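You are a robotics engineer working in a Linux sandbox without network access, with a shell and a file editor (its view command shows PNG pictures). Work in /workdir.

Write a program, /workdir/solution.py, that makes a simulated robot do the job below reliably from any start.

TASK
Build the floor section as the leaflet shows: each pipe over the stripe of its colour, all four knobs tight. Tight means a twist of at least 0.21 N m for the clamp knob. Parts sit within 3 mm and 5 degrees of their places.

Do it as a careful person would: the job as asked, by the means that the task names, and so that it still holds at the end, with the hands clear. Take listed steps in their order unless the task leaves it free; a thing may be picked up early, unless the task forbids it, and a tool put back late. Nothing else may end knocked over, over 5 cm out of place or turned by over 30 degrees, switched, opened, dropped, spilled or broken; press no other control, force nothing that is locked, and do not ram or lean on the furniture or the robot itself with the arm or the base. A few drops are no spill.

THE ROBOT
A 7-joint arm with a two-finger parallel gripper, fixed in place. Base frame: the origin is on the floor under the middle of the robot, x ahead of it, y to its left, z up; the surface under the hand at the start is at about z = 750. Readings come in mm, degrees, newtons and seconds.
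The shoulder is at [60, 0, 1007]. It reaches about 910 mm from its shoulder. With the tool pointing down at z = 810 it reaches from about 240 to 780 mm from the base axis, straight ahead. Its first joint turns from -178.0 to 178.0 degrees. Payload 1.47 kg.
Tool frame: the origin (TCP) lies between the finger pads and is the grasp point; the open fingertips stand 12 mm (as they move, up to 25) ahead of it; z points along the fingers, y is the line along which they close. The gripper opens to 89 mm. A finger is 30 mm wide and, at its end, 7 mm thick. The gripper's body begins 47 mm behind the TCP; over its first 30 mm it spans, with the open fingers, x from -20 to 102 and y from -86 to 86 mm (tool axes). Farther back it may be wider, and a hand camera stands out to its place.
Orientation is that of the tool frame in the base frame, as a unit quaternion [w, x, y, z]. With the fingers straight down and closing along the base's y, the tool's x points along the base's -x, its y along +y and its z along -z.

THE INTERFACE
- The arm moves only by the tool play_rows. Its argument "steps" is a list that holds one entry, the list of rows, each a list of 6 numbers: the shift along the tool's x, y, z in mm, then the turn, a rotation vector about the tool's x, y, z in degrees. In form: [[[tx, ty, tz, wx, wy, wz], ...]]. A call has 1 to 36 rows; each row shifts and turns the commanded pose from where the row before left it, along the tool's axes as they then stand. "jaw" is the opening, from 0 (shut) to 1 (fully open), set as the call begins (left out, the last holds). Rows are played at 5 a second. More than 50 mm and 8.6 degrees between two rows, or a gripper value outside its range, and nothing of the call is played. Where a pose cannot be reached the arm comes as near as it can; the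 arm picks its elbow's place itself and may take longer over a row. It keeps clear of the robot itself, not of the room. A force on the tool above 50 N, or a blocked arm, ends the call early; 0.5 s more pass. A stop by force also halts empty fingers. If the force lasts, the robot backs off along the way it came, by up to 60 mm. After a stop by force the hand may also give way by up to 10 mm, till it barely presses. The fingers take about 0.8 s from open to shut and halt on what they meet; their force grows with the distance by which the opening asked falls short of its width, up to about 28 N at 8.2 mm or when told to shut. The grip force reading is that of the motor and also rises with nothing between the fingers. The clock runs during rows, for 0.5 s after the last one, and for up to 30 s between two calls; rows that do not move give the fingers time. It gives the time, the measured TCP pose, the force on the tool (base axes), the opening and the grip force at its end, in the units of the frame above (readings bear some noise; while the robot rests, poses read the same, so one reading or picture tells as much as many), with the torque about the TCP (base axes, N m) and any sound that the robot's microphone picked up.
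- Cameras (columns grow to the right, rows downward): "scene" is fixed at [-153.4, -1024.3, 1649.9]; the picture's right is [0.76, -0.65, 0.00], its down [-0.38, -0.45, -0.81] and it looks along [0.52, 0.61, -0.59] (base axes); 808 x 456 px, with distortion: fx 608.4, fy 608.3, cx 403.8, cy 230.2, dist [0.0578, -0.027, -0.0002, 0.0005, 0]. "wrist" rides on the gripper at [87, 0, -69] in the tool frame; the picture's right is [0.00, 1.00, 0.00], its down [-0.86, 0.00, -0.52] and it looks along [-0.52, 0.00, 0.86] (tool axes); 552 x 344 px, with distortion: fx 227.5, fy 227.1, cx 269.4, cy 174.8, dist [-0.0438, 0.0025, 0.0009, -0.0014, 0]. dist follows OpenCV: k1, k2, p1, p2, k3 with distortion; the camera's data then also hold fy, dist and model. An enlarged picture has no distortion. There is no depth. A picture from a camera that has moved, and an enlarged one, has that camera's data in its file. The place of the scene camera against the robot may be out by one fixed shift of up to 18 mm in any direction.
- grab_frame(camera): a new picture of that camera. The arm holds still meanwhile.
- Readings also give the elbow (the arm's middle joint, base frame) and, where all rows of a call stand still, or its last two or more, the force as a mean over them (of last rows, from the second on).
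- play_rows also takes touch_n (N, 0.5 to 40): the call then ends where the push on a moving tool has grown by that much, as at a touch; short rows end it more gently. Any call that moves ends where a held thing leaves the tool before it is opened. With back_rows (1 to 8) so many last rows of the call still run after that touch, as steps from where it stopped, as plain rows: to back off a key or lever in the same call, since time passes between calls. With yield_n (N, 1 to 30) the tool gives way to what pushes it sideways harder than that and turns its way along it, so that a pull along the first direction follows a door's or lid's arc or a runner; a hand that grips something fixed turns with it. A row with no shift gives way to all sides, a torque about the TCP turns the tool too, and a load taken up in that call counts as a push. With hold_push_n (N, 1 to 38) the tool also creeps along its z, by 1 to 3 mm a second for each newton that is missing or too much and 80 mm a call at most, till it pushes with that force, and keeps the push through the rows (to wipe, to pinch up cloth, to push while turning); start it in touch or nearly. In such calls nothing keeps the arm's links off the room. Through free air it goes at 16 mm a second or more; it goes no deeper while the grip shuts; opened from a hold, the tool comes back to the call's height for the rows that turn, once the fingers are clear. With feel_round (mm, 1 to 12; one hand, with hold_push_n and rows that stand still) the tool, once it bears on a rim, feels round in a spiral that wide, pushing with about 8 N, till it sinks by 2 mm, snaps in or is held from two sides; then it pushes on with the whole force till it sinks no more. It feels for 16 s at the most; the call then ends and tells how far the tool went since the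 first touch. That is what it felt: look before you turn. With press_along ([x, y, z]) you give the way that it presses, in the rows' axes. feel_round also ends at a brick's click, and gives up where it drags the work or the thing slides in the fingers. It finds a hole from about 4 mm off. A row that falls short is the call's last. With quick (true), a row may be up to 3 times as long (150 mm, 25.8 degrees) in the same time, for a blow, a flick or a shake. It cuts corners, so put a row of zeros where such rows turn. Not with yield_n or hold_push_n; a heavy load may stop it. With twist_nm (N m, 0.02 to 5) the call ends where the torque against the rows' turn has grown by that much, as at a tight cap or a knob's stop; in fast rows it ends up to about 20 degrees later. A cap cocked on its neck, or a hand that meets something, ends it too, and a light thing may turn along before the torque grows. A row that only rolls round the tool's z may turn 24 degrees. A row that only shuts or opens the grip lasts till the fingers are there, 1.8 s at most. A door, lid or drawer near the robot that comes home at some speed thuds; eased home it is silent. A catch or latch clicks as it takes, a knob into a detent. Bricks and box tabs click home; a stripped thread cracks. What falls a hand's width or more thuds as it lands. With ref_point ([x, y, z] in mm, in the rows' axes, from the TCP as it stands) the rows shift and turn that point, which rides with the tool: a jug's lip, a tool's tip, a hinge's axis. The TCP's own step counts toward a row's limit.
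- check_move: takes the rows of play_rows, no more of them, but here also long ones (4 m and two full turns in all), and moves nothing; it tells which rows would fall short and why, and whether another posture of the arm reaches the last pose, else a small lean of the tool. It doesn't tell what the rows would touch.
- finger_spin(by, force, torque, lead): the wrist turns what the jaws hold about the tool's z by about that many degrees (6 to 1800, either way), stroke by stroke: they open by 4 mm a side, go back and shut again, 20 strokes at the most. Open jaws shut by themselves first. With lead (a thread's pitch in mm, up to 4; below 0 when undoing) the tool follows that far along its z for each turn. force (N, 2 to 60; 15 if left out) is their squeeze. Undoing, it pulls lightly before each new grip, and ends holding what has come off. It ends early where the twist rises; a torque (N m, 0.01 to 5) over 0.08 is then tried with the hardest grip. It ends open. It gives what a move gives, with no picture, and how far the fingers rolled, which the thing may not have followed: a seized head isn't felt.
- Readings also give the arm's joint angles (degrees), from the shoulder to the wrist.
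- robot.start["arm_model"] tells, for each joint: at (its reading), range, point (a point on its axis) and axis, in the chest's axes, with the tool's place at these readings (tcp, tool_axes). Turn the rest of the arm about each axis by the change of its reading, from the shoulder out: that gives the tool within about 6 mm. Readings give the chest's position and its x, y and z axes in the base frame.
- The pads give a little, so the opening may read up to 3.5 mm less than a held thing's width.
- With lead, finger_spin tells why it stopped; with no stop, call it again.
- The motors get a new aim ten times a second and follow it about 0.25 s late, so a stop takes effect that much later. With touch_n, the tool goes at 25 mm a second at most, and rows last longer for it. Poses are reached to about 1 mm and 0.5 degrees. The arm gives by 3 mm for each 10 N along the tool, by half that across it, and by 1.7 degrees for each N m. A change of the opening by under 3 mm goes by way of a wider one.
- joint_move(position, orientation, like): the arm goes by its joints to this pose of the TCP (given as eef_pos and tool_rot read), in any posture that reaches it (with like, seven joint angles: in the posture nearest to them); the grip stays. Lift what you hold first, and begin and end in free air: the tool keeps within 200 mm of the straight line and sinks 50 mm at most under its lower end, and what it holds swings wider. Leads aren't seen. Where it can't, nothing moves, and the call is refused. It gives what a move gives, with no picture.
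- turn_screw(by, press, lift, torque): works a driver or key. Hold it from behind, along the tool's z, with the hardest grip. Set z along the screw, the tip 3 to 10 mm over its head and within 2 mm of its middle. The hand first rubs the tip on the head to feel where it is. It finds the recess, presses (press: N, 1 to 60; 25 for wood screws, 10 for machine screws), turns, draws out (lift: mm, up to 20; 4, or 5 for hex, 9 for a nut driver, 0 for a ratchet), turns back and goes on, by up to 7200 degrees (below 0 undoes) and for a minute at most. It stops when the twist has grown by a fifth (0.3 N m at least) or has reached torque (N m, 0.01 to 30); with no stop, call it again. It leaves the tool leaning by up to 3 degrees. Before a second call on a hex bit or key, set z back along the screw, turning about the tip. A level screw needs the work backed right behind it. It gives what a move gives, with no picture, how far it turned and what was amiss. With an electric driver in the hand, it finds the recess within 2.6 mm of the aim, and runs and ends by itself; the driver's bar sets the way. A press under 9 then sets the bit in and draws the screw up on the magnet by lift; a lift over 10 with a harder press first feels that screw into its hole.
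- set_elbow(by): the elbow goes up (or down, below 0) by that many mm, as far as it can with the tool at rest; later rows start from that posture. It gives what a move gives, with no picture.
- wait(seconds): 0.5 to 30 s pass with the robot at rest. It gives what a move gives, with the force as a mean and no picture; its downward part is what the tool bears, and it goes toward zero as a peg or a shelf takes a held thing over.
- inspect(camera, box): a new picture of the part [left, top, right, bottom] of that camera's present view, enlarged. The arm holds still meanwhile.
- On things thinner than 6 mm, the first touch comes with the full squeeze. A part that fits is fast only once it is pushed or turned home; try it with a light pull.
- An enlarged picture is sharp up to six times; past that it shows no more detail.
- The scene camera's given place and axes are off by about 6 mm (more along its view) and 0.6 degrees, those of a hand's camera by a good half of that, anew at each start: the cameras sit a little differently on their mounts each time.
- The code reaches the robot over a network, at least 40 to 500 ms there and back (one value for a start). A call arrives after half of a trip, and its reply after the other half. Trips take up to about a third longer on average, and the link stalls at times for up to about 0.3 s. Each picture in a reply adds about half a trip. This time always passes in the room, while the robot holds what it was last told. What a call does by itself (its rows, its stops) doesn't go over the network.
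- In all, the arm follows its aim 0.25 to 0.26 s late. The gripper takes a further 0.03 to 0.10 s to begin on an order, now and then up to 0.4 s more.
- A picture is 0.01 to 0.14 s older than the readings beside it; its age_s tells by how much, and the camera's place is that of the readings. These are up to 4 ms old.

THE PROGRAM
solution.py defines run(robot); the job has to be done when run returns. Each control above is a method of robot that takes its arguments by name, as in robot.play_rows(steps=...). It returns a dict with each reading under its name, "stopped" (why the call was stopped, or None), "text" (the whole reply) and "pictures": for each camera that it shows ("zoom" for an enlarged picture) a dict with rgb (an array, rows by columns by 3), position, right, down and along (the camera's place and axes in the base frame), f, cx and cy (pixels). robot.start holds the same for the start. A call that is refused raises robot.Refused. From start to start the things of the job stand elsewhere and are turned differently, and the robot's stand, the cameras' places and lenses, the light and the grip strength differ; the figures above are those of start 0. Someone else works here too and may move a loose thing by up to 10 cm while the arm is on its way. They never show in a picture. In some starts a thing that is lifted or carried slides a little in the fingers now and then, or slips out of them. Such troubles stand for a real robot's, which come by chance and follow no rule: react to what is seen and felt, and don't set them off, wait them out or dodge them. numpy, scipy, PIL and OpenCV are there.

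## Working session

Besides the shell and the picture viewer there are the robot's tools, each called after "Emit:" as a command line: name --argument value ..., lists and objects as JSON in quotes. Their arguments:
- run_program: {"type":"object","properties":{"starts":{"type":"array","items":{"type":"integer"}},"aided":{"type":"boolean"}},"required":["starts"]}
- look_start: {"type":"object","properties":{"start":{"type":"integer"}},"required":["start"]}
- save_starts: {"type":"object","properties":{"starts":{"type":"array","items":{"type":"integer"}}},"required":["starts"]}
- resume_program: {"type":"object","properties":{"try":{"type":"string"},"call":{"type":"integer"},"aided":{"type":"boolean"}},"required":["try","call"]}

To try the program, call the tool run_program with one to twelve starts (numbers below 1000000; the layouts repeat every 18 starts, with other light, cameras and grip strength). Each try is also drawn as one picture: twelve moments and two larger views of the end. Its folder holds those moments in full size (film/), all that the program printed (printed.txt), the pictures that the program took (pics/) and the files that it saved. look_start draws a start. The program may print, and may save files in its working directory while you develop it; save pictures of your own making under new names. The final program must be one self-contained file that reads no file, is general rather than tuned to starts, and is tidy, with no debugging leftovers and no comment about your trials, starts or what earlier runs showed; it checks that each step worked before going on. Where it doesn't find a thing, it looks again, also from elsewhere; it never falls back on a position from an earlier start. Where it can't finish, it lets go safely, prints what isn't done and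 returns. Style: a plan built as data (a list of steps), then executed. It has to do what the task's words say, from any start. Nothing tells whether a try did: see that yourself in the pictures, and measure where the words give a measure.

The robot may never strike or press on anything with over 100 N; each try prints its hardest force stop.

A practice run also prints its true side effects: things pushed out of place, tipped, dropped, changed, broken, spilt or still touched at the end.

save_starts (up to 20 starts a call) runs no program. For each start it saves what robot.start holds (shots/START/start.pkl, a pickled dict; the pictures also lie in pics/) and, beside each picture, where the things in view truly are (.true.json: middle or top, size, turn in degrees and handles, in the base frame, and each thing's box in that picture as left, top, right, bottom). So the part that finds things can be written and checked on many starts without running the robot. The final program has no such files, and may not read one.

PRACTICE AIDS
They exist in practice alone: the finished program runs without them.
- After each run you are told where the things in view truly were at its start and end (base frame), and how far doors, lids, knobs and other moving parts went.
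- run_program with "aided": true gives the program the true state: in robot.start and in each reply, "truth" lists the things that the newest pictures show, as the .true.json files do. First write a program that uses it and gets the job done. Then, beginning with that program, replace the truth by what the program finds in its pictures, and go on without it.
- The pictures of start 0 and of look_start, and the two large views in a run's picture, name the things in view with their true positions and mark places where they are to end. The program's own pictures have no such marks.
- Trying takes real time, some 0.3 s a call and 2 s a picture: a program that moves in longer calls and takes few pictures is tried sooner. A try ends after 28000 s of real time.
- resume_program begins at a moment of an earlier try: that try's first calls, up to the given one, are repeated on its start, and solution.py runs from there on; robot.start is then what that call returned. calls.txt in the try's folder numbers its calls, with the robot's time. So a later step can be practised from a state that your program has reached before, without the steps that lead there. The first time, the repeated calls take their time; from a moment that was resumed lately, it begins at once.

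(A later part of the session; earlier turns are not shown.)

```bash
cd /workdir && cat src/00_head.py src/10_arm.py src/20_vision.py
```

```text
"""Builds the floor section: dowels, joists, pipes, guards, battens and clamp knobs.

The hand camera is calibrated on the stripes of the base, the table is surveyed, and a plan
(a list of steps, one for each part) is built and carried out. Lengths are mm, angles degrees.
"""
import copy
import functools
import itertools
import math
from dataclasses import dataclass, field

import cv2
import numpy as np
from scipy.optimize import least_squares
from scipy.spatial import ConvexHull
from scipy.spatial.transform import Rotation

UP = np.array([0.0, 0.0, 1.0])


class Trouble(Exception):
    """An attempt went wrong; the message says what was seen or felt."""


# ----------------------------------------------------------------------------- geometry

def frame(position=(0, 0, 0), rotation=np.eye(3)):
    result = np.eye(4)
    result[:3, :3], result[:3, 3] = rotation, position
    return result


def turn(vector):
    """The rotation matrix of a rotation vector in degrees."""
    return cv2.Rodrigues(np.radians(np.asarray(vector, float)))[0]


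def turn_of(rotation):
    return Rotation.from_matrix(rotation).as_rotvec(degrees=True)


def level(position, yaw=0.0):
    return frame(position, turn([0, 0, yaw]))


def pointing(heading, tilt=0.0):
    """Tool axes: fingers down, camera toward `heading`, leaning by `tilt` toward the camera."""
    return turn([0, 0, heading]) @ np.diag([1.0, -1.0, -1.0]) @ turn([0, tilt, 0])


def shifted(pose, vector):
    return frame(pose[:3, 3] + vector, pose[:3, :3])


def apply(pose, points):
    return np.asarray(points, float) @ pose[:3, :3].T + pose[:3, 3]


def inverse(pose):
    return frame(-pose[:3, 3] @ pose[:3, :3], pose[:3, :3].T)


def yaw_of(pose):
    return math.degrees(math.atan2(pose[1, 0], pose[0, 0]))


def wrap(angle, period=360.0):
    return (angle + period / 2) % period - period / 2


def length(vector):
    return float(np.linalg.norm(vector))


def unit(vectors):
    return vectors / np.maximum(np.linalg.norm(vectors, axis=-1, keepdims=True), 1e-9)


def apart(a, b):
    """The horizontal distance between two poses."""
    return length(a[:2, 3] - b[:2, 3])


def corners(low, high):
    return np.array(list(itertools.product(*zip(low, high))), float)


def ring(radius, z, middle=(0, 0), count=24):
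    """A closed anticlockwise circle."""
    angle = np.linspace(0, 2 * math.pi, count + 1)
    return np.c_[middle[0] + radius * np.cos(angle), middle[1] + radius * np.sin(angle), 0 * angle + z]


def rectangle(x0, x1, y0, y1, z):
    """A closed anticlockwise rectangle."""
    return np.array([[x0, y0, z], [x1, y0, z], [x1, y1, z], [x0, y1, z], [x0, y0, z]], float)


def shell(low, high, spacing):
    """Points all over the faces of a block."""
    lines = [np.linspace(a, b, math.ceil((b - a) / spacing) + 1) for a, b in zip(low, high)]
    grid = np.stack(np.meshgrid(*lines), axis=-1).reshape(-1, 3)
    return grid[((grid == low) | (grid == high)).any(axis=1)]


class Box:
    """A solid block, from `low` to `high` in the axes of `pose`."""

    def __init__(self, pose, low, high):
        self.pose = pose @ frame(np.add(low, high) / 2)
        self.half = np.subtract(high, low) / 2
        self.corners = apply(pose, corners(low, high))
        self.low, self.high = self.corners.min(axis=0), self.corners.max(axis=0)

    def distance(self, points):
        """Signed distances of points from the surface."""
        out = np.abs(apply(inverse(self.pose), points)) - self.half
        return np.linalg.norm(np.maximum(out, 0), axis=-1) + np.minimum(out.max(axis=-1), 0)

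    def hides(self, eye, points):
        back = inverse(self.pose)
        start = apply(back, eye)
        ray = apply(back, points) - start + 1e-9
        one, two = (-self.half - start) / ray, (self.half - start) / ray
        enter, leave = np.minimum(one, two).max(axis=-1), np.maximum(one, two).min(axis=-1)
        return (enter < leave) & (enter < 0.99) & (leave > 0)



def clearance(points, boxes, most=25.0):
    """How far each point is from the nearest of the boxes, up to `most`."""
    least = np.full(len(points), float(most))
    low, high = points.min(axis=0) - most, points.max(axis=0) + most
    for box in boxes:
        if (box.low < high).all() and (box.high > low).all():
            near = ((points > box.low - most) & (points < box.high + most)).all(axis=1)
            least[near] = np.minimum(least[near], box.distance(points[near]))
    return least

# ----------------------------------------------------------------------------- the arm

FULL_OPENING = 89.0
CAMERA = np.array([87.0, 0.0, -69.0])  # its nominal place in the tool's axes


def tip_length(opening):
    """How far the fingertips stand ahead of the TCP; the fingers swing on 55 mm links."""
    sine = 0.645 - (FULL_OPENING - opening) / 110
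    return 12 + 55 * (math.sqrt(1 - sine * sine) - 0.764)


def finger_blocks(opening):
    """The fingers and their links as blocks (low corner, high corner) in tool axes, the tips first."""
    gap, tip = opening / 2, tip_length(opening)
    finger = [(10, 7, 4, 0), (15, 7, 42, 3.5), (10, 13.5, 42, 12), (17, 19, 75, 39), (8, 33, 62, 48), (8, 42, 100, 60)]
    return [((-x, min(s * gap, s * (gap + y)), tip - top), (x, max(s * gap, s * (gap + y)), tip - foot))
            for x, y, top, foot in finger for s in (-1, 1)]


BODY_BLOCKS = [((-21, -51, -80), (21, 51, -47)), ((-38, -51, -150), (38, 51, -77)), ((-57, -19, -120), (-30, 19, -77)),
               ((72, -19, -105), (108, 19, -58)), ((30, -9, -140), (80, 9, -85)), ((-46, -46, -300), (46, 46, -150))]
HAND_CORNERS = np.vstack([corners(*block) for block in finger_blocks(40)[:4] + BODY_BLOCKS])


@functools.cache
def hand_points(opening):
    """Points on the fingertips, and points on the rest of the hand."""
    fingers = finger_blocks(opening)
    return (np.vstack([shell(*block, 4) for block in fingers[:6]]),
            np.vstack([shell(*block, 10) for block in fingers[6:] + BODY_BLOCKS[:-1]] + [shell(*BODY_BLOCKS[-1], 20)]))


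class Chain:
    """The kinematics of the arm, with the elbow kept up."""

    def __init__(self, start):
        model = start["arm_model"]
        chest = frame(start["chest position"], np.transpose(start["chest axes"]))
        self.zero, self.limits = np.array(model["at"]), np.array(model["range"]) + [3, -3]
        self.points = apply(chest, model["point"])
        self.axes = unit(np.array(model["axis"]) @ chest[:3, :3].T)
        self.tool = chest @ frame(model["tcp"], Rotation.from_matrix(np.transpose(model["tool_axes"])).as_matrix())
        self.shoulder = self.points[0]

    def forward(self, joints):
        """The tool's pose, and a point and the axis of each joint."""
        moved, points, axes = np.eye(4), np.zeros((7, 3)), np.zeros((7, 3))
        for i in range(7):
            points[i], axes[i] = apply(moved, self.points[i]), moved[:3, :3] @ self.axes[i]
            rotation = turn(axes[i] * (joints[i] - self.zero[i]))
            moved = frame(points[i] - rotation @ points[i], rotation) @ moved
        return moved @ self.tool, points, axes

    def bearing(self, point):
        return math.degrees(math.atan2(point[1] - self.shoulder[1], point[0] - self.shoulder[0]))

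    def radius(self, point):
        return length(point[:2] - self.shoulder[:2])

    def polar(self, pose):
        """Radius, bearing, height, heading against the bearing, and the two angles of lean."""
        bearing = self.bearing(pose[:3, 3])
        local = turn([0, 0, -bearing]) @ pose[:3, :3]
        lean = unit(np.cross(local[:, 2], UP)) * math.degrees(math.acos(min(1, -local[2, 2])))
        return np.r_[self.radius(pose[:3, 3]), bearing, pose[2, 3], yaw_of(turn(-lean) @ local), lean[:2]]

    def from_polar(self, polar):
        radius, bearing, z, heading, *lean = polar
        return level([*self.shoulder[:2], z], bearing) @ frame([radius, 0, 0], turn([*lean, 0]) @ pointing(heading))

    def solve(self, pose, seed=None):
        """Joint angles that reach the pose with some room to spare, or None."""
        wrist = apply(pose, [0, 0, -247])
        if length(wrist - self.shoulder) > 730:
            return None
        if seed is None:
            bearing = self.bearing(wrist)
            seed = [bearing, 5, 0, 100, 0, 70, -self.polar(pose)[3]]
        joints = np.array(seed, float)
        for _ in range(30):
            now, points, axes = self.forward(joints)
            error = np.r_[(pose[:3, 3] - now[:3, 3]) / 5, turn_of(pose[:3, :3] @ now[:3, :3].T), -0.05 * joints[2]]
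            if np.abs(error[:6]).max() < 0.1:
                return joints if length(points[4] - self.shoulder) < 642 else None
            slope = np.vstack([np.radians(np.cross(axes, now[:3, 3] - points).T) / 5, axes.T, 0.05 * np.eye(7)[2]])
            step = np.linalg.solve(slope.T @ slope + 1e-3 * np.eye(7), slope.T @ error)
            joints = np.clip(joints + step * min(1, 25 / np.abs(step).max()), *self.limits.T)
        return None


def between(start, goal, stride, swing=8.0):
    """Poses on the straight way to the goal, at most `stride` mm and `swing` degrees apart."""
    shift, rotation = goal[:3, 3] - start[:3, 3], turn_of(goal[:3, :3] @ start[:3, :3].T)
    count = max(1, math.ceil(length(shift) / stride), math.ceil(length(rotation) / swing))
    return [frame(start[:3, 3] + shift * i / count, turn(rotation * i / count) @ start[:3, :3])
            for i in range(1, count + 1)]


def nearest_on(path, pose):
    """The pose on a path of rows that lies nearest to the given one."""
    poses = [point for a, b in zip(path, path[1:]) for point in [a, *between(a, b, 0.1)]]
    return min(poses, key=lambda point: length(point[:3, 3] - pose[:3, 3]))


class Arm:
    """Plays rows between absolute poses, and keeps the latest readings."""

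    def __init__(self, robot):
        self.robot, self.chain = robot, Chain(robot.start)
        self.read(robot.start)
        self.aim = self.pose  # the commanded pose, from which rows count
        self.aim_known = True
        self.lately = self.pose  # where the tool was a moment before its last move ended

    def read(self, reply):
        w, x, y, z = reply["tool_rot"]
        self.pose = frame(reply["eef_pos"], Rotation.from_quat([x, y, z, w]).as_matrix())
        self.joints, self.opening = np.array(reply["joint angles"]), reply["opening"]
        self.force = np.array(reply.get("mean force", reply["force"]))
        self.stopped, self.text = reply["stopped"], reply["text"]

    @staticmethod
    def rows(path):
        steps = [inverse(a) @ b for a, b in zip(path, path[1:])]
        return [[round(float(value), 4) for value in np.r_[step[:3, 3], turn_of(step[:3, :3])]] for step in steps]

    def play(self, poses, opening=None, **options):
        """Plays the poses as rows. True if nothing stopped them."""
        if opening is not None:
            options["jaw"] = opening / FULL_OPENING
        for first in range(0, len(poses), 36):
            path = [self.aim, *poses[first:first + 36]]
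            self.read(self.robot.play_rows(steps=[self.rows(path)], **options))
            self.lately = path[max(0, int(np.argmin([apart(pose, self.pose) for pose in path])) - 2)]
            if "row's line" in self.text:
                self.aim = nearest_on(path, self.pose)
            elif self.stopped or "hold_push_n" in options:
                self.aim, self.aim_known = self.pose, False
            else:
                self.aim = path[-1]
            if self.stopped:
                return False
        return True

    def move(self, goal, stride=45.0, **options):
        return self.play(between(self.aim, goal, stride), **options)

    def home_in(self, goal):
        """Nudges the aim till the tool is where it should be, to a few tenths of a mm."""
        for _ in range(3):
            miss = inverse(self.pose) @ goal
            if length((goal - self.pose)[:2, 3]) < 0.4 and length(turn_of(miss[:3, :3])) < 0.3:
                return
            self.move(self.aim @ miss, 4)

    def grip(self, opening):
        self.play([self.aim], opening)

    def spin(self, **options):
        self.read(self.robot.finger_spin(**options))
        self.aim, self.aim_known = self.pose, False

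    def jump(self, goal):
        """Goes by the joints, into the posture with the elbow up; the aim is then known again."""
        joints = self.chain.solve(goal)
        if joints is None:
            return
        x, y, z, w = Rotation.from_matrix(goal[:3, :3]).as_quat()
        try:
            self.read(self.robot.joint_move(position=goal[:3, 3].tolist(), orientation=[w, x, y, z], like=joints.tolist()))
        except self.robot.Refused:
            return
        self.aim, self.aim_known = (self.pose, False) if self.stopped else (goal, True)

# ----------------------------------------------------------------------------- seeing

# Tints: weights on log red, green and blue, by which a part stands out from what is behind it.
LIGHT = np.array([0.4, 0.4, 0.2])
PALE = np.array([1.0, 0.0, 0.0])
GREEN = np.array([0.0, 1.0, 0.0])
WOODY = np.array([1.0, 0.0, -1.0])
RUDDY = np.array([1.0, -1.0, 0.0]) * 1.5
BLUISH = -WOODY
GAMMA = 2.0
FAINT = 0.05  # the least step in tint that counts as an edge


def sample(image, spots):
    """The image at the spots (..., n, 2); NaN outside it."""
    grid = spots.reshape(-1, spots.shape[-2], 2).astype(np.float32)
    parts = [cv2.remap(image, grid[i:i + 30000], None, cv2.INTER_LINEAR, borderValue=(np.nan,) * 4)
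             for i in range(0, len(grid), 30000)]
    return np.concatenate(parts).reshape(spots.shape[:-1] + image.shape[2:])


def camera_axes(picture):
    return Rotation.from_matrix(np.c_[picture["right"], picture["down"], picture["along"]]).as_matrix()


class View:
    """An undistorted picture, with the place of its camera."""

    def __init__(self, picture, mount_error):
        self.given = frame(picture["position"], camera_axes(picture))
        self.focal, self.centre = picture["f"], np.array([picture["cx"], picture["cy"]])
        self.image = cv2.GaussianBlur((picture["rgb"].astype(np.float32) + 12) ** GAMMA, (0, 0), 0.6)
        self.correct(mount_error)

    def correct(self, mount_error):
        self.camera = self.given @ frame(mount_error[:3], turn(mount_error[3:]))
        self.eye = self.camera[:3, 3]

    def project(self, points):
        seen = (points - self.eye) @ self.camera[:3, :3]
        return seen[..., :2] / np.maximum(seen[..., 2:], 1.0) * self.focal + self.centre

    def ground(self, spots, z):
        """Where the rays through the spots meet the level z."""
        flat = (np.asarray(spots, float) - self.centre) / self.focal
        rays = np.concatenate([flat, np.ones_like(flat[..., :1])], axis=-1) @ self.camera[:3, :3].T
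        return self.eye + rays * (z - self.eye[2]) / np.minimum(rays[..., 2:], -0.05)

    def scale(self, point):
        """Pixels for each mm at that point."""
        return self.focal / max((point - self.eye) @ self.camera[:3, 2], 1.0)

    def colour(self, points):
        """The log colour at the points."""
        return np.log(sample(self.image, self.project(np.atleast_2d(points)))) / GAMMA

    def brightness(self):
        return np.nanpercentile(np.log(self.image[::4, ::4]) @ LIGHT, 70) / GAMMA

    def shows(self, point):
        return bool(np.isfinite(self.colour(point)).all())

    def blank(self, points):
        """Ignores what lies behind the convex body with these corners."""
        mask = np.zeros(self.image.shape[:2], np.uint8)
        cv2.fillConvexPoly(mask, cv2.convexHull(np.round(self.project(points)).astype(np.int32)), 1)
        self.image[mask > 0] = np.nan


class Look:
    """How a part shows in pictures: a convex silhouette, and lines on faces that look up.

    A line is (corners, tint, crease): the part is the stronger in `tint` on the line's left, or in
    `crease` where the side face under the line is in view. With `either`, any step counts.
    """

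    def __init__(self, lines=(), body=None, tint=None, either=False, spacing=4.0):
        self.lines, self.body, self.tint, self.either, self.spacing = list(lines), body, tint, either, spacing
        rows = [np.r_[a + (b - a) * t, np.cross(unit(b - a), UP), tint, crease]
                for path, tint, crease in lines for a, b in zip(path, path[1:]) for t in self.steps(a, b)]
        self.marks = np.reshape(rows, (-1, 4, 3))

    def anywhere(self):
        """The same look, for a part in front of things of any colour."""
        look = copy.copy(self)
        look.either = True
        return look

    def steps(self, a, b):
        count = max(1, round(length(b - a) / self.spacing))
        return (np.arange(count) + 0.5) / count

    def edges(self, view, pose):
        """Edge points in the part's axes, their outward normals in the picture, and their tints."""
        points, outward, tints, creases = self.marks.transpose(1, 0, 2)
        toward = apply(inverse(pose), view.eye) - points
        tints = np.where(((toward * outward).sum(axis=1) > 0.12 * np.abs(toward[:, 2]))[:, None], creases, tints)
        spots = view.project(apply(pose, points))
        along = unit(view.project(apply(pose, points + np.cross(UP, outward))) - spots)
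        facing = toward[:, 2] > 0
        found = [(points[facing], (along[:, ::-1] * [-1, 1])[facing], tints[facing])]
        if self.body is not None:
            spots = view.project(apply(pose, self.body))
            order = cv2.convexHull(spots.astype(np.float32), returnPoints=False).ravel()
            scale = view.scale(pose[:3, 3])
            sides = np.roll(spots[order], -1, axis=0) - spots[order]
            lengths = np.linalg.norm(sides, axis=1) / scale
            count = int(np.clip(lengths.sum() / self.spacing, 24, 160))
            reach = np.r_[0, np.cumsum(np.minimum(lengths, 0.14 * lengths.sum()))]  # so that the ends of a long thing count too
            at = np.interp((np.arange(count) + 0.5) / count * reach[-1], reach, np.arange(len(reach)))
            side, share = at.astype(int), (at % 1)[:, None]
            points = self.body[order[side]] * (1 - share) + self.body[np.roll(order, -1)[side]] * share
            found.append((points, unit(sides[side])[:, ::-1] * [1, -1], np.tile(self.tint, (count, 1))))
        return [np.concatenate(column) for column in zip(*found)]

    def visible(self, view, pose, screens):
        points, normals, tints = self.edges(view, pose)
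        world = apply(pose, points)
        keep = np.ones(len(points), bool)
        for box in screens:
            keep &= ~box.hides(view.eye, world)
        return points[keep], normals[keep], tints[keep]

    def contrast(self, view, spots, normals, tints, width, profile=False):
        """The relative step in tint across each edge; along a profile, one brightness serves for all."""
        inner, outer = sample(view.image, spots - normals * width), sample(view.image, spots + normals * width)
        mean = (inner + outer) / 2
        step = (inner - outer) / (mean.mean(axis=0) if profile else mean) / GAMMA
        return np.sqrt((step ** 2).mean(axis=-1)) if self.either else (step * tints).sum(axis=-1)


def nudged(pose, twist, axes=np.eye(3), pivot=None):
    """The pose shifted along the given axes, and turned about the pivot or else about its own middle."""
    pivot = pose[:3, 3] if pivot is None else pivot
    return frame(pivot + axes @ twist[:3], turn(axes @ twist[3:])) @ shifted(pose, -pivot)


def sweep(views, look, pose, twists, width, axes=np.eye(3), screens=()):
    """How well the edges of the part fit at each of the twists of the pose, `width` mm being forgiven."""
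    rotations = Rotation.from_rotvec(twists[:, 3:] @ axes.T, degrees=True).as_matrix() @ pose[:3, :3]
    places = pose[:3, 3] + twists[:, :3] @ axes.T
    total, count = np.zeros(len(twists)), np.zeros(len(twists))
    for view in views:
        points, normals, tints = look.visible(view, pose, screens)
        if len(points):
            spots = view.project(points @ rotations.transpose(0, 2, 1) + places[:, None])
            step = look.contrast(view, spots, normals, tints, max(1.2, width * view.scale(pose[:3, 3])))
            total += np.nansum(step / (np.abs(step) + 3 * FAINT), axis=1)
            count += np.isfinite(step).sum(axis=1)
    return total / np.maximum(count, max(0.6 * count.max(), 1))


def lattice(spans, steps):
    """All twists within the spans, so many steps apart."""
    ranges = [np.arange(-round(span / step), round(span / step) + 1) * step for span, step in zip(spans, steps)]
    return np.stack(np.meshgrid(*ranges, indexing="ij"), axis=-1).reshape(-1, 6).astype(float)


def trace(view, look, pose, reach, screens=()):
    """Finds the part's edges within `reach` mm of where they are expected.

    Gives the points, their normals, the spots found and whether each edge was there at all.
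    """
    points, normals, tints = look.visible(view, pose, screens)
    if not len(points):
        return points, normals, normals, np.zeros(0, bool)
    scale = view.scale(pose[:3, 3])
    reach, width = max(reach * scale, 2.0), max(1.0, 0.35 * scale)
    offsets = np.linspace(-reach, reach, 2 * min(math.ceil(2 * reach), 30) + 1)
    spots = view.project(apply(pose, points))
    step = look.contrast(view, spots + normals * offsets[:, None, None], normals, tints, width, True).T
    seen = np.isfinite(step).all(axis=1)
    step = np.nan_to_num(step)
    best = (step * (1 - 0.4 * (offsets / reach) ** 2)).argmax(axis=1)
    height = step[np.arange(len(step)), best]
    weight = np.maximum(step - 0.7 * height[:, None], 0) * (np.abs(offsets - offsets[best, None]) <= width + 0.6)
    offset = weight @ offsets / np.maximum(weight.sum(axis=1), 1e-9)
    sharp = (height > FAINT) & (np.minimum(step[:, 0], step[:, -1]) < 0.7 * height)
    sharp &= (best > 0) & (best < len(offsets) - 1)
    return points[seen], normals[seen], (spots + normals * offset[:, None])[seen], sharp[seen]


def misfit(view, pose, traced):
    points, normals, spots, sharp = traced
    return ((view.project(apply(pose, points)) - spots) * normals).sum(axis=1)[sharp]


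@dataclass
class Fit:
    pose: np.ndarray
    support: float  # the share of the edges in view that were found in their places
    count: int      # how many edge points were in view


def settle(views, look, pose, freedom, reach=2.0, axes=np.eye(3), screens=(), pivot=None):
    """Fits the pose to the edges. `freedom` tells how far it is free along and about each axis."""
    freedom = np.asarray(freedom, float)
    free = np.flatnonzero(freedom)
    basis, first, amounts = np.diag(freedom)[:, free], pose, np.zeros(len(free))
    scales = [view.scale(pose[:3, 3]) for view in views]
    slack = [max(0.35, 0.6 / scale) * scale for scale in scales]

    def errors(trial, traces):
        moved = nudged(first, basis @ trial, axes, pivot)
        return np.concatenate([misfit(view, moved, traced) / give for view, traced, give in zip(views, traces, slack)])

    for near in (reach, (reach + 1) / 2, 1.0):
        traces = [trace(view, look, pose, near, screens) for view in views]
        for _ in range(4):
            now = errors(amounts, traces)
            slope = np.stack([(errors(amounts + 0.01 * e, traces) - now) / 0.01 for e in np.eye(len(free))], axis=1)
            weighted = slope.T / (1 + (now / near) ** 2) ** 2
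            amounts -= np.linalg.solve(weighted @ slope + 4 * np.eye(len(free)), weighted @ now + 4 * amounts)
        pose = nudged(first, basis @ amounts, axes, pivot)
    count = sum(len(traced[0]) for traced in traces)
    return Fit(pose, float((np.abs(errors(amounts, traces)) < 1.8).sum() / max(count, 1)), count)


def locate(views, look, pose, spans, steps, axes=np.eye(3), screens=(), freedom=None):
    """Searches round the pose, then fits the best place."""
    twists = lattice(spans, steps)
    width = max(step for span, step in zip(spans[:3], steps) if span) * 0.7
    scores = [sweep(views, look, pose, some, width, axes, screens) for some in np.array_split(twists, len(twists) // 4000 + 1)]
    best = twists[np.concatenate(scores).argmax()]
    return settle(views, look, nudged(pose, best, axes), spans if freedom is None else freedom,
                  max(1.5, 1.5 * width), axes, screens)
```

```bash
cd /workdir && cat src/30_parts.py src/35_find.py
```

```text
# ----------------------------------------------------------------------------- the kit

TABLE = 750.0  # roughly; the true height is felt
BASE_THICKNESS = 26.0
STUD_HEIGHT = 91.0
JOIST_ROWS = (-125.0, 0.0, 125.0)
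HOLES = [(x, y) for x in JOIST_ROWS for y in (60.0, -60.0)]
BATTEN_ROWS = (68.0, -68.0)
STUDS = [(x, y) for y in BATTEN_ROWS for x in (-60.0, 60.0)]
STRIPE_ROWS = (-18.0, 18.0)  # red, blue


def cylinder(radius, half, chamfer=0.0):
    return np.vstack([ring(r, s * z) for r, z in ((radius, half - chamfer), (radius - chamfer, half)) for s in (-1, 1)])


def knob_rim(z, inset=0.0):
    angle = np.radians(np.add.outer(np.arange(0, 360, 60), [-14, -7, 0, 7, 14]).ravel())
    radius = np.tile([15.9, 16.75, 17.0, 16.75, 15.9], 6) - inset
    return np.c_[radius * np.cos(angle), radius * np.sin(angle), 0 * angle + z]


def stripes(*tints):
    return Look([(rectangle(-100, 100, y - 6, y + 6, 0), tint, tint) for y, tint in zip(STRIPE_ROWS, tints)], spacing=3.0)


STRIPES, COLOURED_STRIPES = stripes(-GREEN, -GREEN), stripes(RUDDY, BLUISH)
BASE = Look(STRIPES.lines + [(rectangle(-150, 150, -95, 95, 0), PALE, LIGHT)]
            + [(ring(6.2, 0, hole, 16)[::-1], LIGHT, LIGHT) for hole in HOLES])
HOLE = Look([(ring(6.2, -2, count=32)[::-1], LIGHT, LIGHT)])  # in the axes of a seated dowel
STUD_END = Look(body=cylinder(4, 3, 1) - 3 * UP, tint=BLUISH, spacing=1.0)  # in the axes of a seated knob
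LEAFLET = Look(body=np.array([[x, y, z] for x, z in ((0, 0), (150, 260)) for y in (-210, 210)], float), tint=BLUISH)


@dataclass(eq=False)
class Kind:
    """A kind of part. Its axes: z up as it stands in the section, x along its greatest width."""
    name: str
    size: tuple
    look: Look
    shade: tuple            # (tint, least, most): its colour against the table's
    round: bool = False     # about its z
    depth: float = 12.0     # how far the fingertips reach down its sides
    offsets: tuple = (0,)   # where along it the fingers may take hold, the best first
    entry: float = 18.0     # how far above its seat it first meets the section
    drop: float = 0.0       # how far above its seat it may be let go
    props: tuple = (0.0,)   # how far off the table it may be found
    rolls: tuple = (0,)     # how far the hand may roll about its x to take it
    landmark: Look = None   # what it fits into or onto

    def box(self, pose, margin=0.0):
        half = np.divide(self.size, 2) + margin
        return Box(pose, -half, half)

    def turns(self):
        """The turns after which it sits in the same way."""
        yaws = range(0, 360, 15 if self.round else 180)
        flips = (0, 180) if self in (DOWEL, BATTEN) else (0,)
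        return [frame(rotation=turn([0, 0, yaw]) @ turn([flip, 0, 0])) for flip in flips for yaw in yaws]


DOWEL = Kind("dowel", (10, 10, 40), Look(body=cylinder(4.8, 20, 1), tint=WOODY, spacing=2.0), (WOODY, 0.2, 1.2),
             round=True, depth=17, offsets=(11, -11), drop=7, landmark=HOLE)
JOIST = Kind("joist", (186, 38, 63),
             Look([(rectangle(a, b, -18.7, 18.7, 31.5), PALE, PALE) for a, b in ((-92.4, -26.6), (-9.4, 9.4), (26.6, 92.4))]),
             (WOODY, 0.03, 0.7), depth=28, offsets=(0, 35, -35, 65, -65), entry=22)
RED_PIPE, BLUE_PIPE = (
    Kind(name, (320, 16, 16), Look(body=cylinder(8, 160)[:, ::-1], tint=tint, spacing=3.0), (tint, 0.6, 9),
         offsets=(74, -74, 140, -140), entry=17, props=(8, 0), rolls=(0, 12, -12, 24, -24))
    for name, tint in (("red pipe", RUDDY), ("blue pipe", BLUISH)))
GUARD = Kind("guard", (80, 44, 18.5),
             Look([(rectangle(-39.8, 39.8, -21.6, 21.6, 9.25), LIGHT, LIGHT)], either=True, spacing=3.0), (WOODY, -1, 0.3),
             depth=5, offsets=(0, 20, -20), entry=17, drop=2.5)
BATTEN = Kind("batten", (300, 50, 18),
              Look([(rectangle(-149.7, 149.7, -24.75, 24.75, 9), RUDDY, LIGHT)]
                   + [(ring(5.5, 9, (x, 0), 16)[::-1], LIGHT, LIGHT) for x in (-60, 60)], spacing=5.0),
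              (RUDDY, 0.2, 1.0), offsets=(0, 25, -25, 90, -90), entry=28)
KNOB = Kind("knob", (33, 33, 20),
            Look([(ring(6.2, 10, count=20), PALE, PALE), (ring(4.05, 10, count=12)[::-1], PALE, PALE)],
                 body=np.vstack([knob_rim(9.6, 1.5), knob_rim(8.1), knob_rim(-1.9), knob_rim(-3.4, 1.5)]),
                 tint=-LIGHT, spacing=2.0), (LIGHT, -9, 9), round=True, entry=10, drop=7.5, landmark=STUD_END)
HOLDER = Kind("dowel holder", (185, 34, 23), Look([(rectangle(-92.5, 92.5, -17, 17, 11.5), RUDDY, LIGHT)]), (RUDDY, 0.2, 1.2))
KIT = {JOIST: 3, BATTEN: 2, RED_PIPE: 1, BLUE_PIPE: 1, HOLDER: 1, GUARD: 3, KNOB: 4, DOWEL: 6}


@dataclass(eq=False)
class Part:
    kind: Kind
    pose: np.ndarray
    support: float = 1.0
    missed: list = field(default_factory=list)  # tool poses at which a grip failed

    def box(self, margin=0.0):
        return self.kind.box(self.pose, margin)

    def upright(self):
        return self.pose[2, 2] > 0.95


@dataclass(eq=False)
class Step:
    """Does one thing with the part that belongs in a seat, a pose in the axes of the base's top face."""
    action: str
    name: str
    kind: Kind
    seat: np.ndarray


def leaflet_plan():
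    """The steps of the leaflet, in its order."""
    stages = [(DOWEL, [level([x, y, 2]) for x, y in HOLES]),
              (JOIST, [level([x, 0, 31.5], 90) for x in JOIST_ROWS]),
              (RED_PIPE, [level([0, STRIPE_ROWS[0], 54])]),
              (BLUE_PIPE, [level([0, STRIPE_ROWS[1], 54])]),
              (GUARD, [level([x, 0, 56], 90) for x in JOIST_ROWS]),
              (BATTEN, [level([0, y, 72]) for y in BATTEN_ROWS]),
              (KNOB, [level([x, y, 91]) for x, y in STUDS])]
    steps = [Step("fit", f"{kind.name} {number}", kind, seat) for kind, seats in stages for number, seat in enumerate(seats, 1)]
    return steps + [Step("tighten", step.name, step.kind, step.seat) for step in steps if step.kind is KNOB]

# ----------------------------------------------------------------------------- finding things

class Chart:
    """A grid over a part of the table, in which views are laid over one another."""

    def __init__(self, low, high, screens=(), step=2.0):
        self.low, self.high, self.screens, self.step = low, high, screens, step
        self.xy = np.stack(np.meshgrid(np.arange(low[0], high[0], step), np.arange(low[1], high[1], step)), axis=-1)

    def colour(self, view, z):
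        """The log colour of each cell, were it at the height z."""
        cells = np.dstack([self.xy, np.full(self.xy.shape[:2], z)])
        colours = view.colour(cells)
        seen = np.isfinite(colours[..., 0])
        for box in self.screens:
            seen[seen] = ~box.hides(view.eye, cells[seen])
        colours[~seen] = np.nan
        return colours

    def covers(self, pose):
        return bool((pose[:2, 3] > self.low).all() and (pose[:2, 3] < self.high).all())

    def slopes(self, views, z, tint, power):
        """The direction of the edges at the height z as a complex number, the mean of all views."""
        total, count = 0, 0
        for view in views:
            along_y, along_x = np.gradient(cv2.GaussianBlur((self.colour(view, z) @ tint), (0, 0), 0.8))
            slope = along_x + 1j * along_y
            seen, slope = np.isfinite(slope), np.nan_to_num(slope)
            total, count = total + (slope / (np.abs(slope) + FAINT * 0.6)) ** power, count + seen
        return total / np.maximum(count, 1)

    def matches(self, views, z, look, yaws, most):
        """The best level poses for the lines of `look`, which lie at the height z."""
        points, outward, tints, _ = look.marks.transpose(1, 0, 2)
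        power = 2 if look.either else 1
        fields = [(self.slopes(views, z, tint, power), (tints == tint).all(axis=1)) for tint in np.unique(tints, axis=0)]
        spots, inward = points[:, 0] + 1j * points[:, 1], -outward[:, 0] - 1j * outward[:, 1]
        margin = int(np.abs(spots).max() / self.step) + 2
        fields = [(np.pad(values.astype(np.complex64), margin), chosen) for values, chosen in fields]
        rows, columns = self.xy.shape[:2]
        best, best_yaw = np.full((rows, columns), -1.0, np.float32), np.zeros((rows, columns))
        for yaw in yaws:
            spin, score = np.exp(1j * math.radians(yaw)), np.zeros((rows, columns), np.float32)
            for values, chosen in fields:
                for cell, normal in zip(np.round(spots[chosen] * spin / self.step), (inward[chosen] * spin) ** power):
                    x, y = int(cell.real) + margin, int(cell.imag) + margin
                    window = values[y:y + rows, x:x + columns]
                    score += window.real * np.float32(normal.real) + window.imag * np.float32(normal.imag)
            best_yaw[score > best] = yaw
            best = np.maximum(best, score)
        return [(self.xy[cell], best_yaw[cell]) for cell in peaks(best / len(points), round(14 / self.step), 0.12, most)]


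def peaks(score, radius, least, most):
    score = np.nan_to_num(score).astype(np.float32)
    tops = np.argwhere((score >= cv2.dilate(score, np.ones((2 * radius + 1,) * 2))) & (score > least))
    return sorted(map(tuple, tops), key=lambda cell: -score[cell])[:most]


def disc(diameter):
    size = 2 * round(diameter / 2) + 1
    return cv2.getStructuringElement(cv2.MORPH_ELLIPSE, (size, size))


def lying(position, yaw):
    """The pose of a dowel that lies on its side."""
    return frame(position, turn([0, 0, yaw]) @ turn([0, 90, 0]))


def table_like(colours):
    """The share of the colours, given against the table's, that could be the table in light or shade."""
    colours = colours[np.isfinite(colours[:, 0])]
    return np.mean((np.abs(colours @ WOODY) < 0.16) & (colours @ LIGHT > -0.65)) if len(colours) else 1.0


class Finder:
    """Finds parts that rest on a level surface in a set of views."""

    def __init__(self, views, table_colour, screens=(), floor=TABLE):
        self.views, self.table_colour, self.screens, self.floor = views, table_colour, screens, floor

    def near(self, point, most=3):
        """The views that show the point best: steeply and closely."""
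        def merit(view):
            return view.scale(point) * unit(view.eye - point)[2] ** 4
        return sorted((view for view in self.views if view.shows(point)), key=merit, reverse=True)[:most]

    def polish(self, kind, pose, span=4.0, swing=None):
        """Fits a part near the pose; None if no view shows it or its colour is wrong."""
        views = self.near(pose[:3, 3])
        if not views:
            return None
        if kind in (RED_PIPE, BLUE_PIPE):
            twists, axes = lattice([100, 4, 8, 0, 0, 0], [2, 2, 8, 1, 1, 1]), turn([0, 0, yaw_of(pose)])
            props = pose[2, 3] + twists[:, 2] - self.floor - kind.size[2] / 2
            twists = twists[(props > -3) & (props < 11) if props.min() < 5 else twists[:, 2] == 0]
            pose = nudged(pose, twists[sweep(views, kind.look, pose, twists, 1.5, axes, self.screens).argmax()], axes)
        step = max(1.0, span / 8)
        spin = min(5.0, math.degrees(2 * step / kind.size[0]))
        if swing is None:
            swing = 30 if kind is KNOB else 3 * spin
        if kind is DOWEL:
            swing = 0 if pose[2, 2] > 0.9 else max(swing, 20)
        fit = locate(views, kind.look, pose, [span, span, 0, 0, 0, swing], [step, step, 1, 1, 1, spin],
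                     screens=self.screens, freedom=[span, span, 0, 0, 0, swing])
        tint, least, most = kind.shade
        inside = apply(fit.pose, np.outer(np.linspace(-0.4, 0.4, 9), [kind.size[0], 0, 0]) + UP * kind.size[2] * 0.4)
        shades = np.concatenate([(view.colour(inside) - self.table_colour) @ tint for view in views])
        shades = shades[np.isfinite(shades)]
        if not len(shades) or not least < np.median(shades) < most or fit.count < 15:
            return None
        return Part(kind, fit.pose, fit.support)

    def on_table(self, part):
        """Whether what lies round the part has the table's colour, for the most part."""
        half = np.divide(part.kind.size, 2) + 9
        round_it = apply(part.pose, shell(-half, half, 6)) * [1, 1, 0] + UP * self.floor
        round_it = round_it[part.box(4).distance(round_it) > 2]
        colours = [np.zeros((0, 3))]
        for view in self.near(part.pose[:3, 3]):
            hidden = np.any([box.hides(view.eye, round_it) for box in [*self.screens, part.box(1)]], axis=0)
            if not hidden.all():
                colours.append(view.colour(round_it[~hidden]) - view.brightness() - self.table_colour)
        return table_like(np.vstack(colours)) >= (0.4 if part.upright() else 0.6)

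    def guesses(self, kind, chart):
        if kind is DOWEL:
            return self.dowel_guesses(chart)
        if kind is KNOB:
            return self.knob_guesses(chart)
        x, y, z = np.divide(kind.size, 2)
        look, top = kind.look, z
        if look.body is not None:
            look, top = Look([(rectangle(-x, x, -y, y, 0), look.tint, look.tint)], spacing=8.0), 0
        yaws = np.arange(0, 180, min(4.0, math.degrees(2.8 / x)))
        return [level([*xy, self.floor + prop + z], yaw) for prop in kind.props
                for xy, yaw in chart.matches(self.views, self.floor + prop + z + top, look, yaws, KIT[kind] * 2 + 3)]

    def knob_guesses(self, chart):
        """Dark patches of a knob's size."""
        found = []
        for view in self.views:
            dark = -(chart.colour(view, self.floor + 20) @ LIGHT)
            solid = cv2.morphologyEx(np.nan_to_num(dark, nan=-9).astype(np.float32), cv2.MORPH_CLOSE, disc(18 / chart.step))
            core = cv2.erode(solid, disc(18 / chart.step))
            score = core - cv2.morphologyEx(core, cv2.MORPH_OPEN, disc(36 / chart.step))
            ringed = cv2.blur(np.nan_to_num(solid - dark), (7, 7))
            found += [chart.xy[cell] for cell in peaks(ringed * (score > 0.3), 8, 0.05, 8)]
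        return [level([*xy, self.floor + KNOB.size[2] / 2]) for xy in found]

    def dowel_guesses(self, chart):
        """Narrow patches of wood colour, each tried as a standing and as a lying dowel."""
        found = []
        for view in self.views:
            woody = chart.colour(view, self.floor + 20) @ WOODY
            filled = np.nan_to_num(woody, nan=9).astype(np.float32)
            narrow = np.where(np.isfinite(woody), filled - cv2.morphologyEx(filled, cv2.MORPH_OPEN, disc(18 / chart.step)), 0)
            narrow = cv2.GaussianBlur(narrow * (woody > self.table_colour @ WOODY + 0.15), (0, 0), 4 / chart.step)
            for cell in peaks(narrow, round(6 / chart.step), 0.1, 40):
                middle = np.r_[chart.xy[cell], self.floor + 20]
                if any(box.distance(middle) < 2 or box.hides(view.eye, middle) for box in self.screens):
                    continue
                flat = view.ground(view.project(middle), self.floor + 5)
                for pose in [level(middle)] + [lying(flat, yaw) for yaw in range(0, 180, 30)]:
                    swing = 0 if pose[2, 2] > 0.9 else 10
                    twists = lattice([10, 10, 0, 0, 0, swing], [2, 2, 1, 1, 1, 10])
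                    scores = sweep([view], DOWEL.look, pose, twists, 1.5, screens=self.screens)
                    if scores.max() > 0.4:
                        found.append((scores.max(), nudged(pose, twists[scores.argmax()])))
        kept = []
        for _, pose in sorted(found, key=lambda item: -item[0]):
            if all(apart(pose, other) > 5 or abs(pose[2, 2] - other[2, 2]) > 0.5 for other in kept):
                kept.append(pose)
        return kept[:40]

    def find(self, kind, chart, least=0.55):
        """All parts of that kind on the chart, the surest first."""
        guesses = []
        for pose in self.guesses(kind, chart):
            if all(length(pose[:3, 3] - other[:3, 3]) > 4 for other in guesses):
                guesses.append(pose)
        parts = [self.polish(kind, pose) for pose in guesses]
        kept = []
        for part in sorted(filter(None, parts), key=lambda part: -part.support):
            boxes = [*self.screens, *(other.box() for other in kept)]
            if (part.support >= least and all(box.distance(part.pose[:3, 3]) > 3 for box in boxes)
                    and (max(kind.size) > 100 or self.on_table(part))):
                kept.append(part)
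        return kept
```

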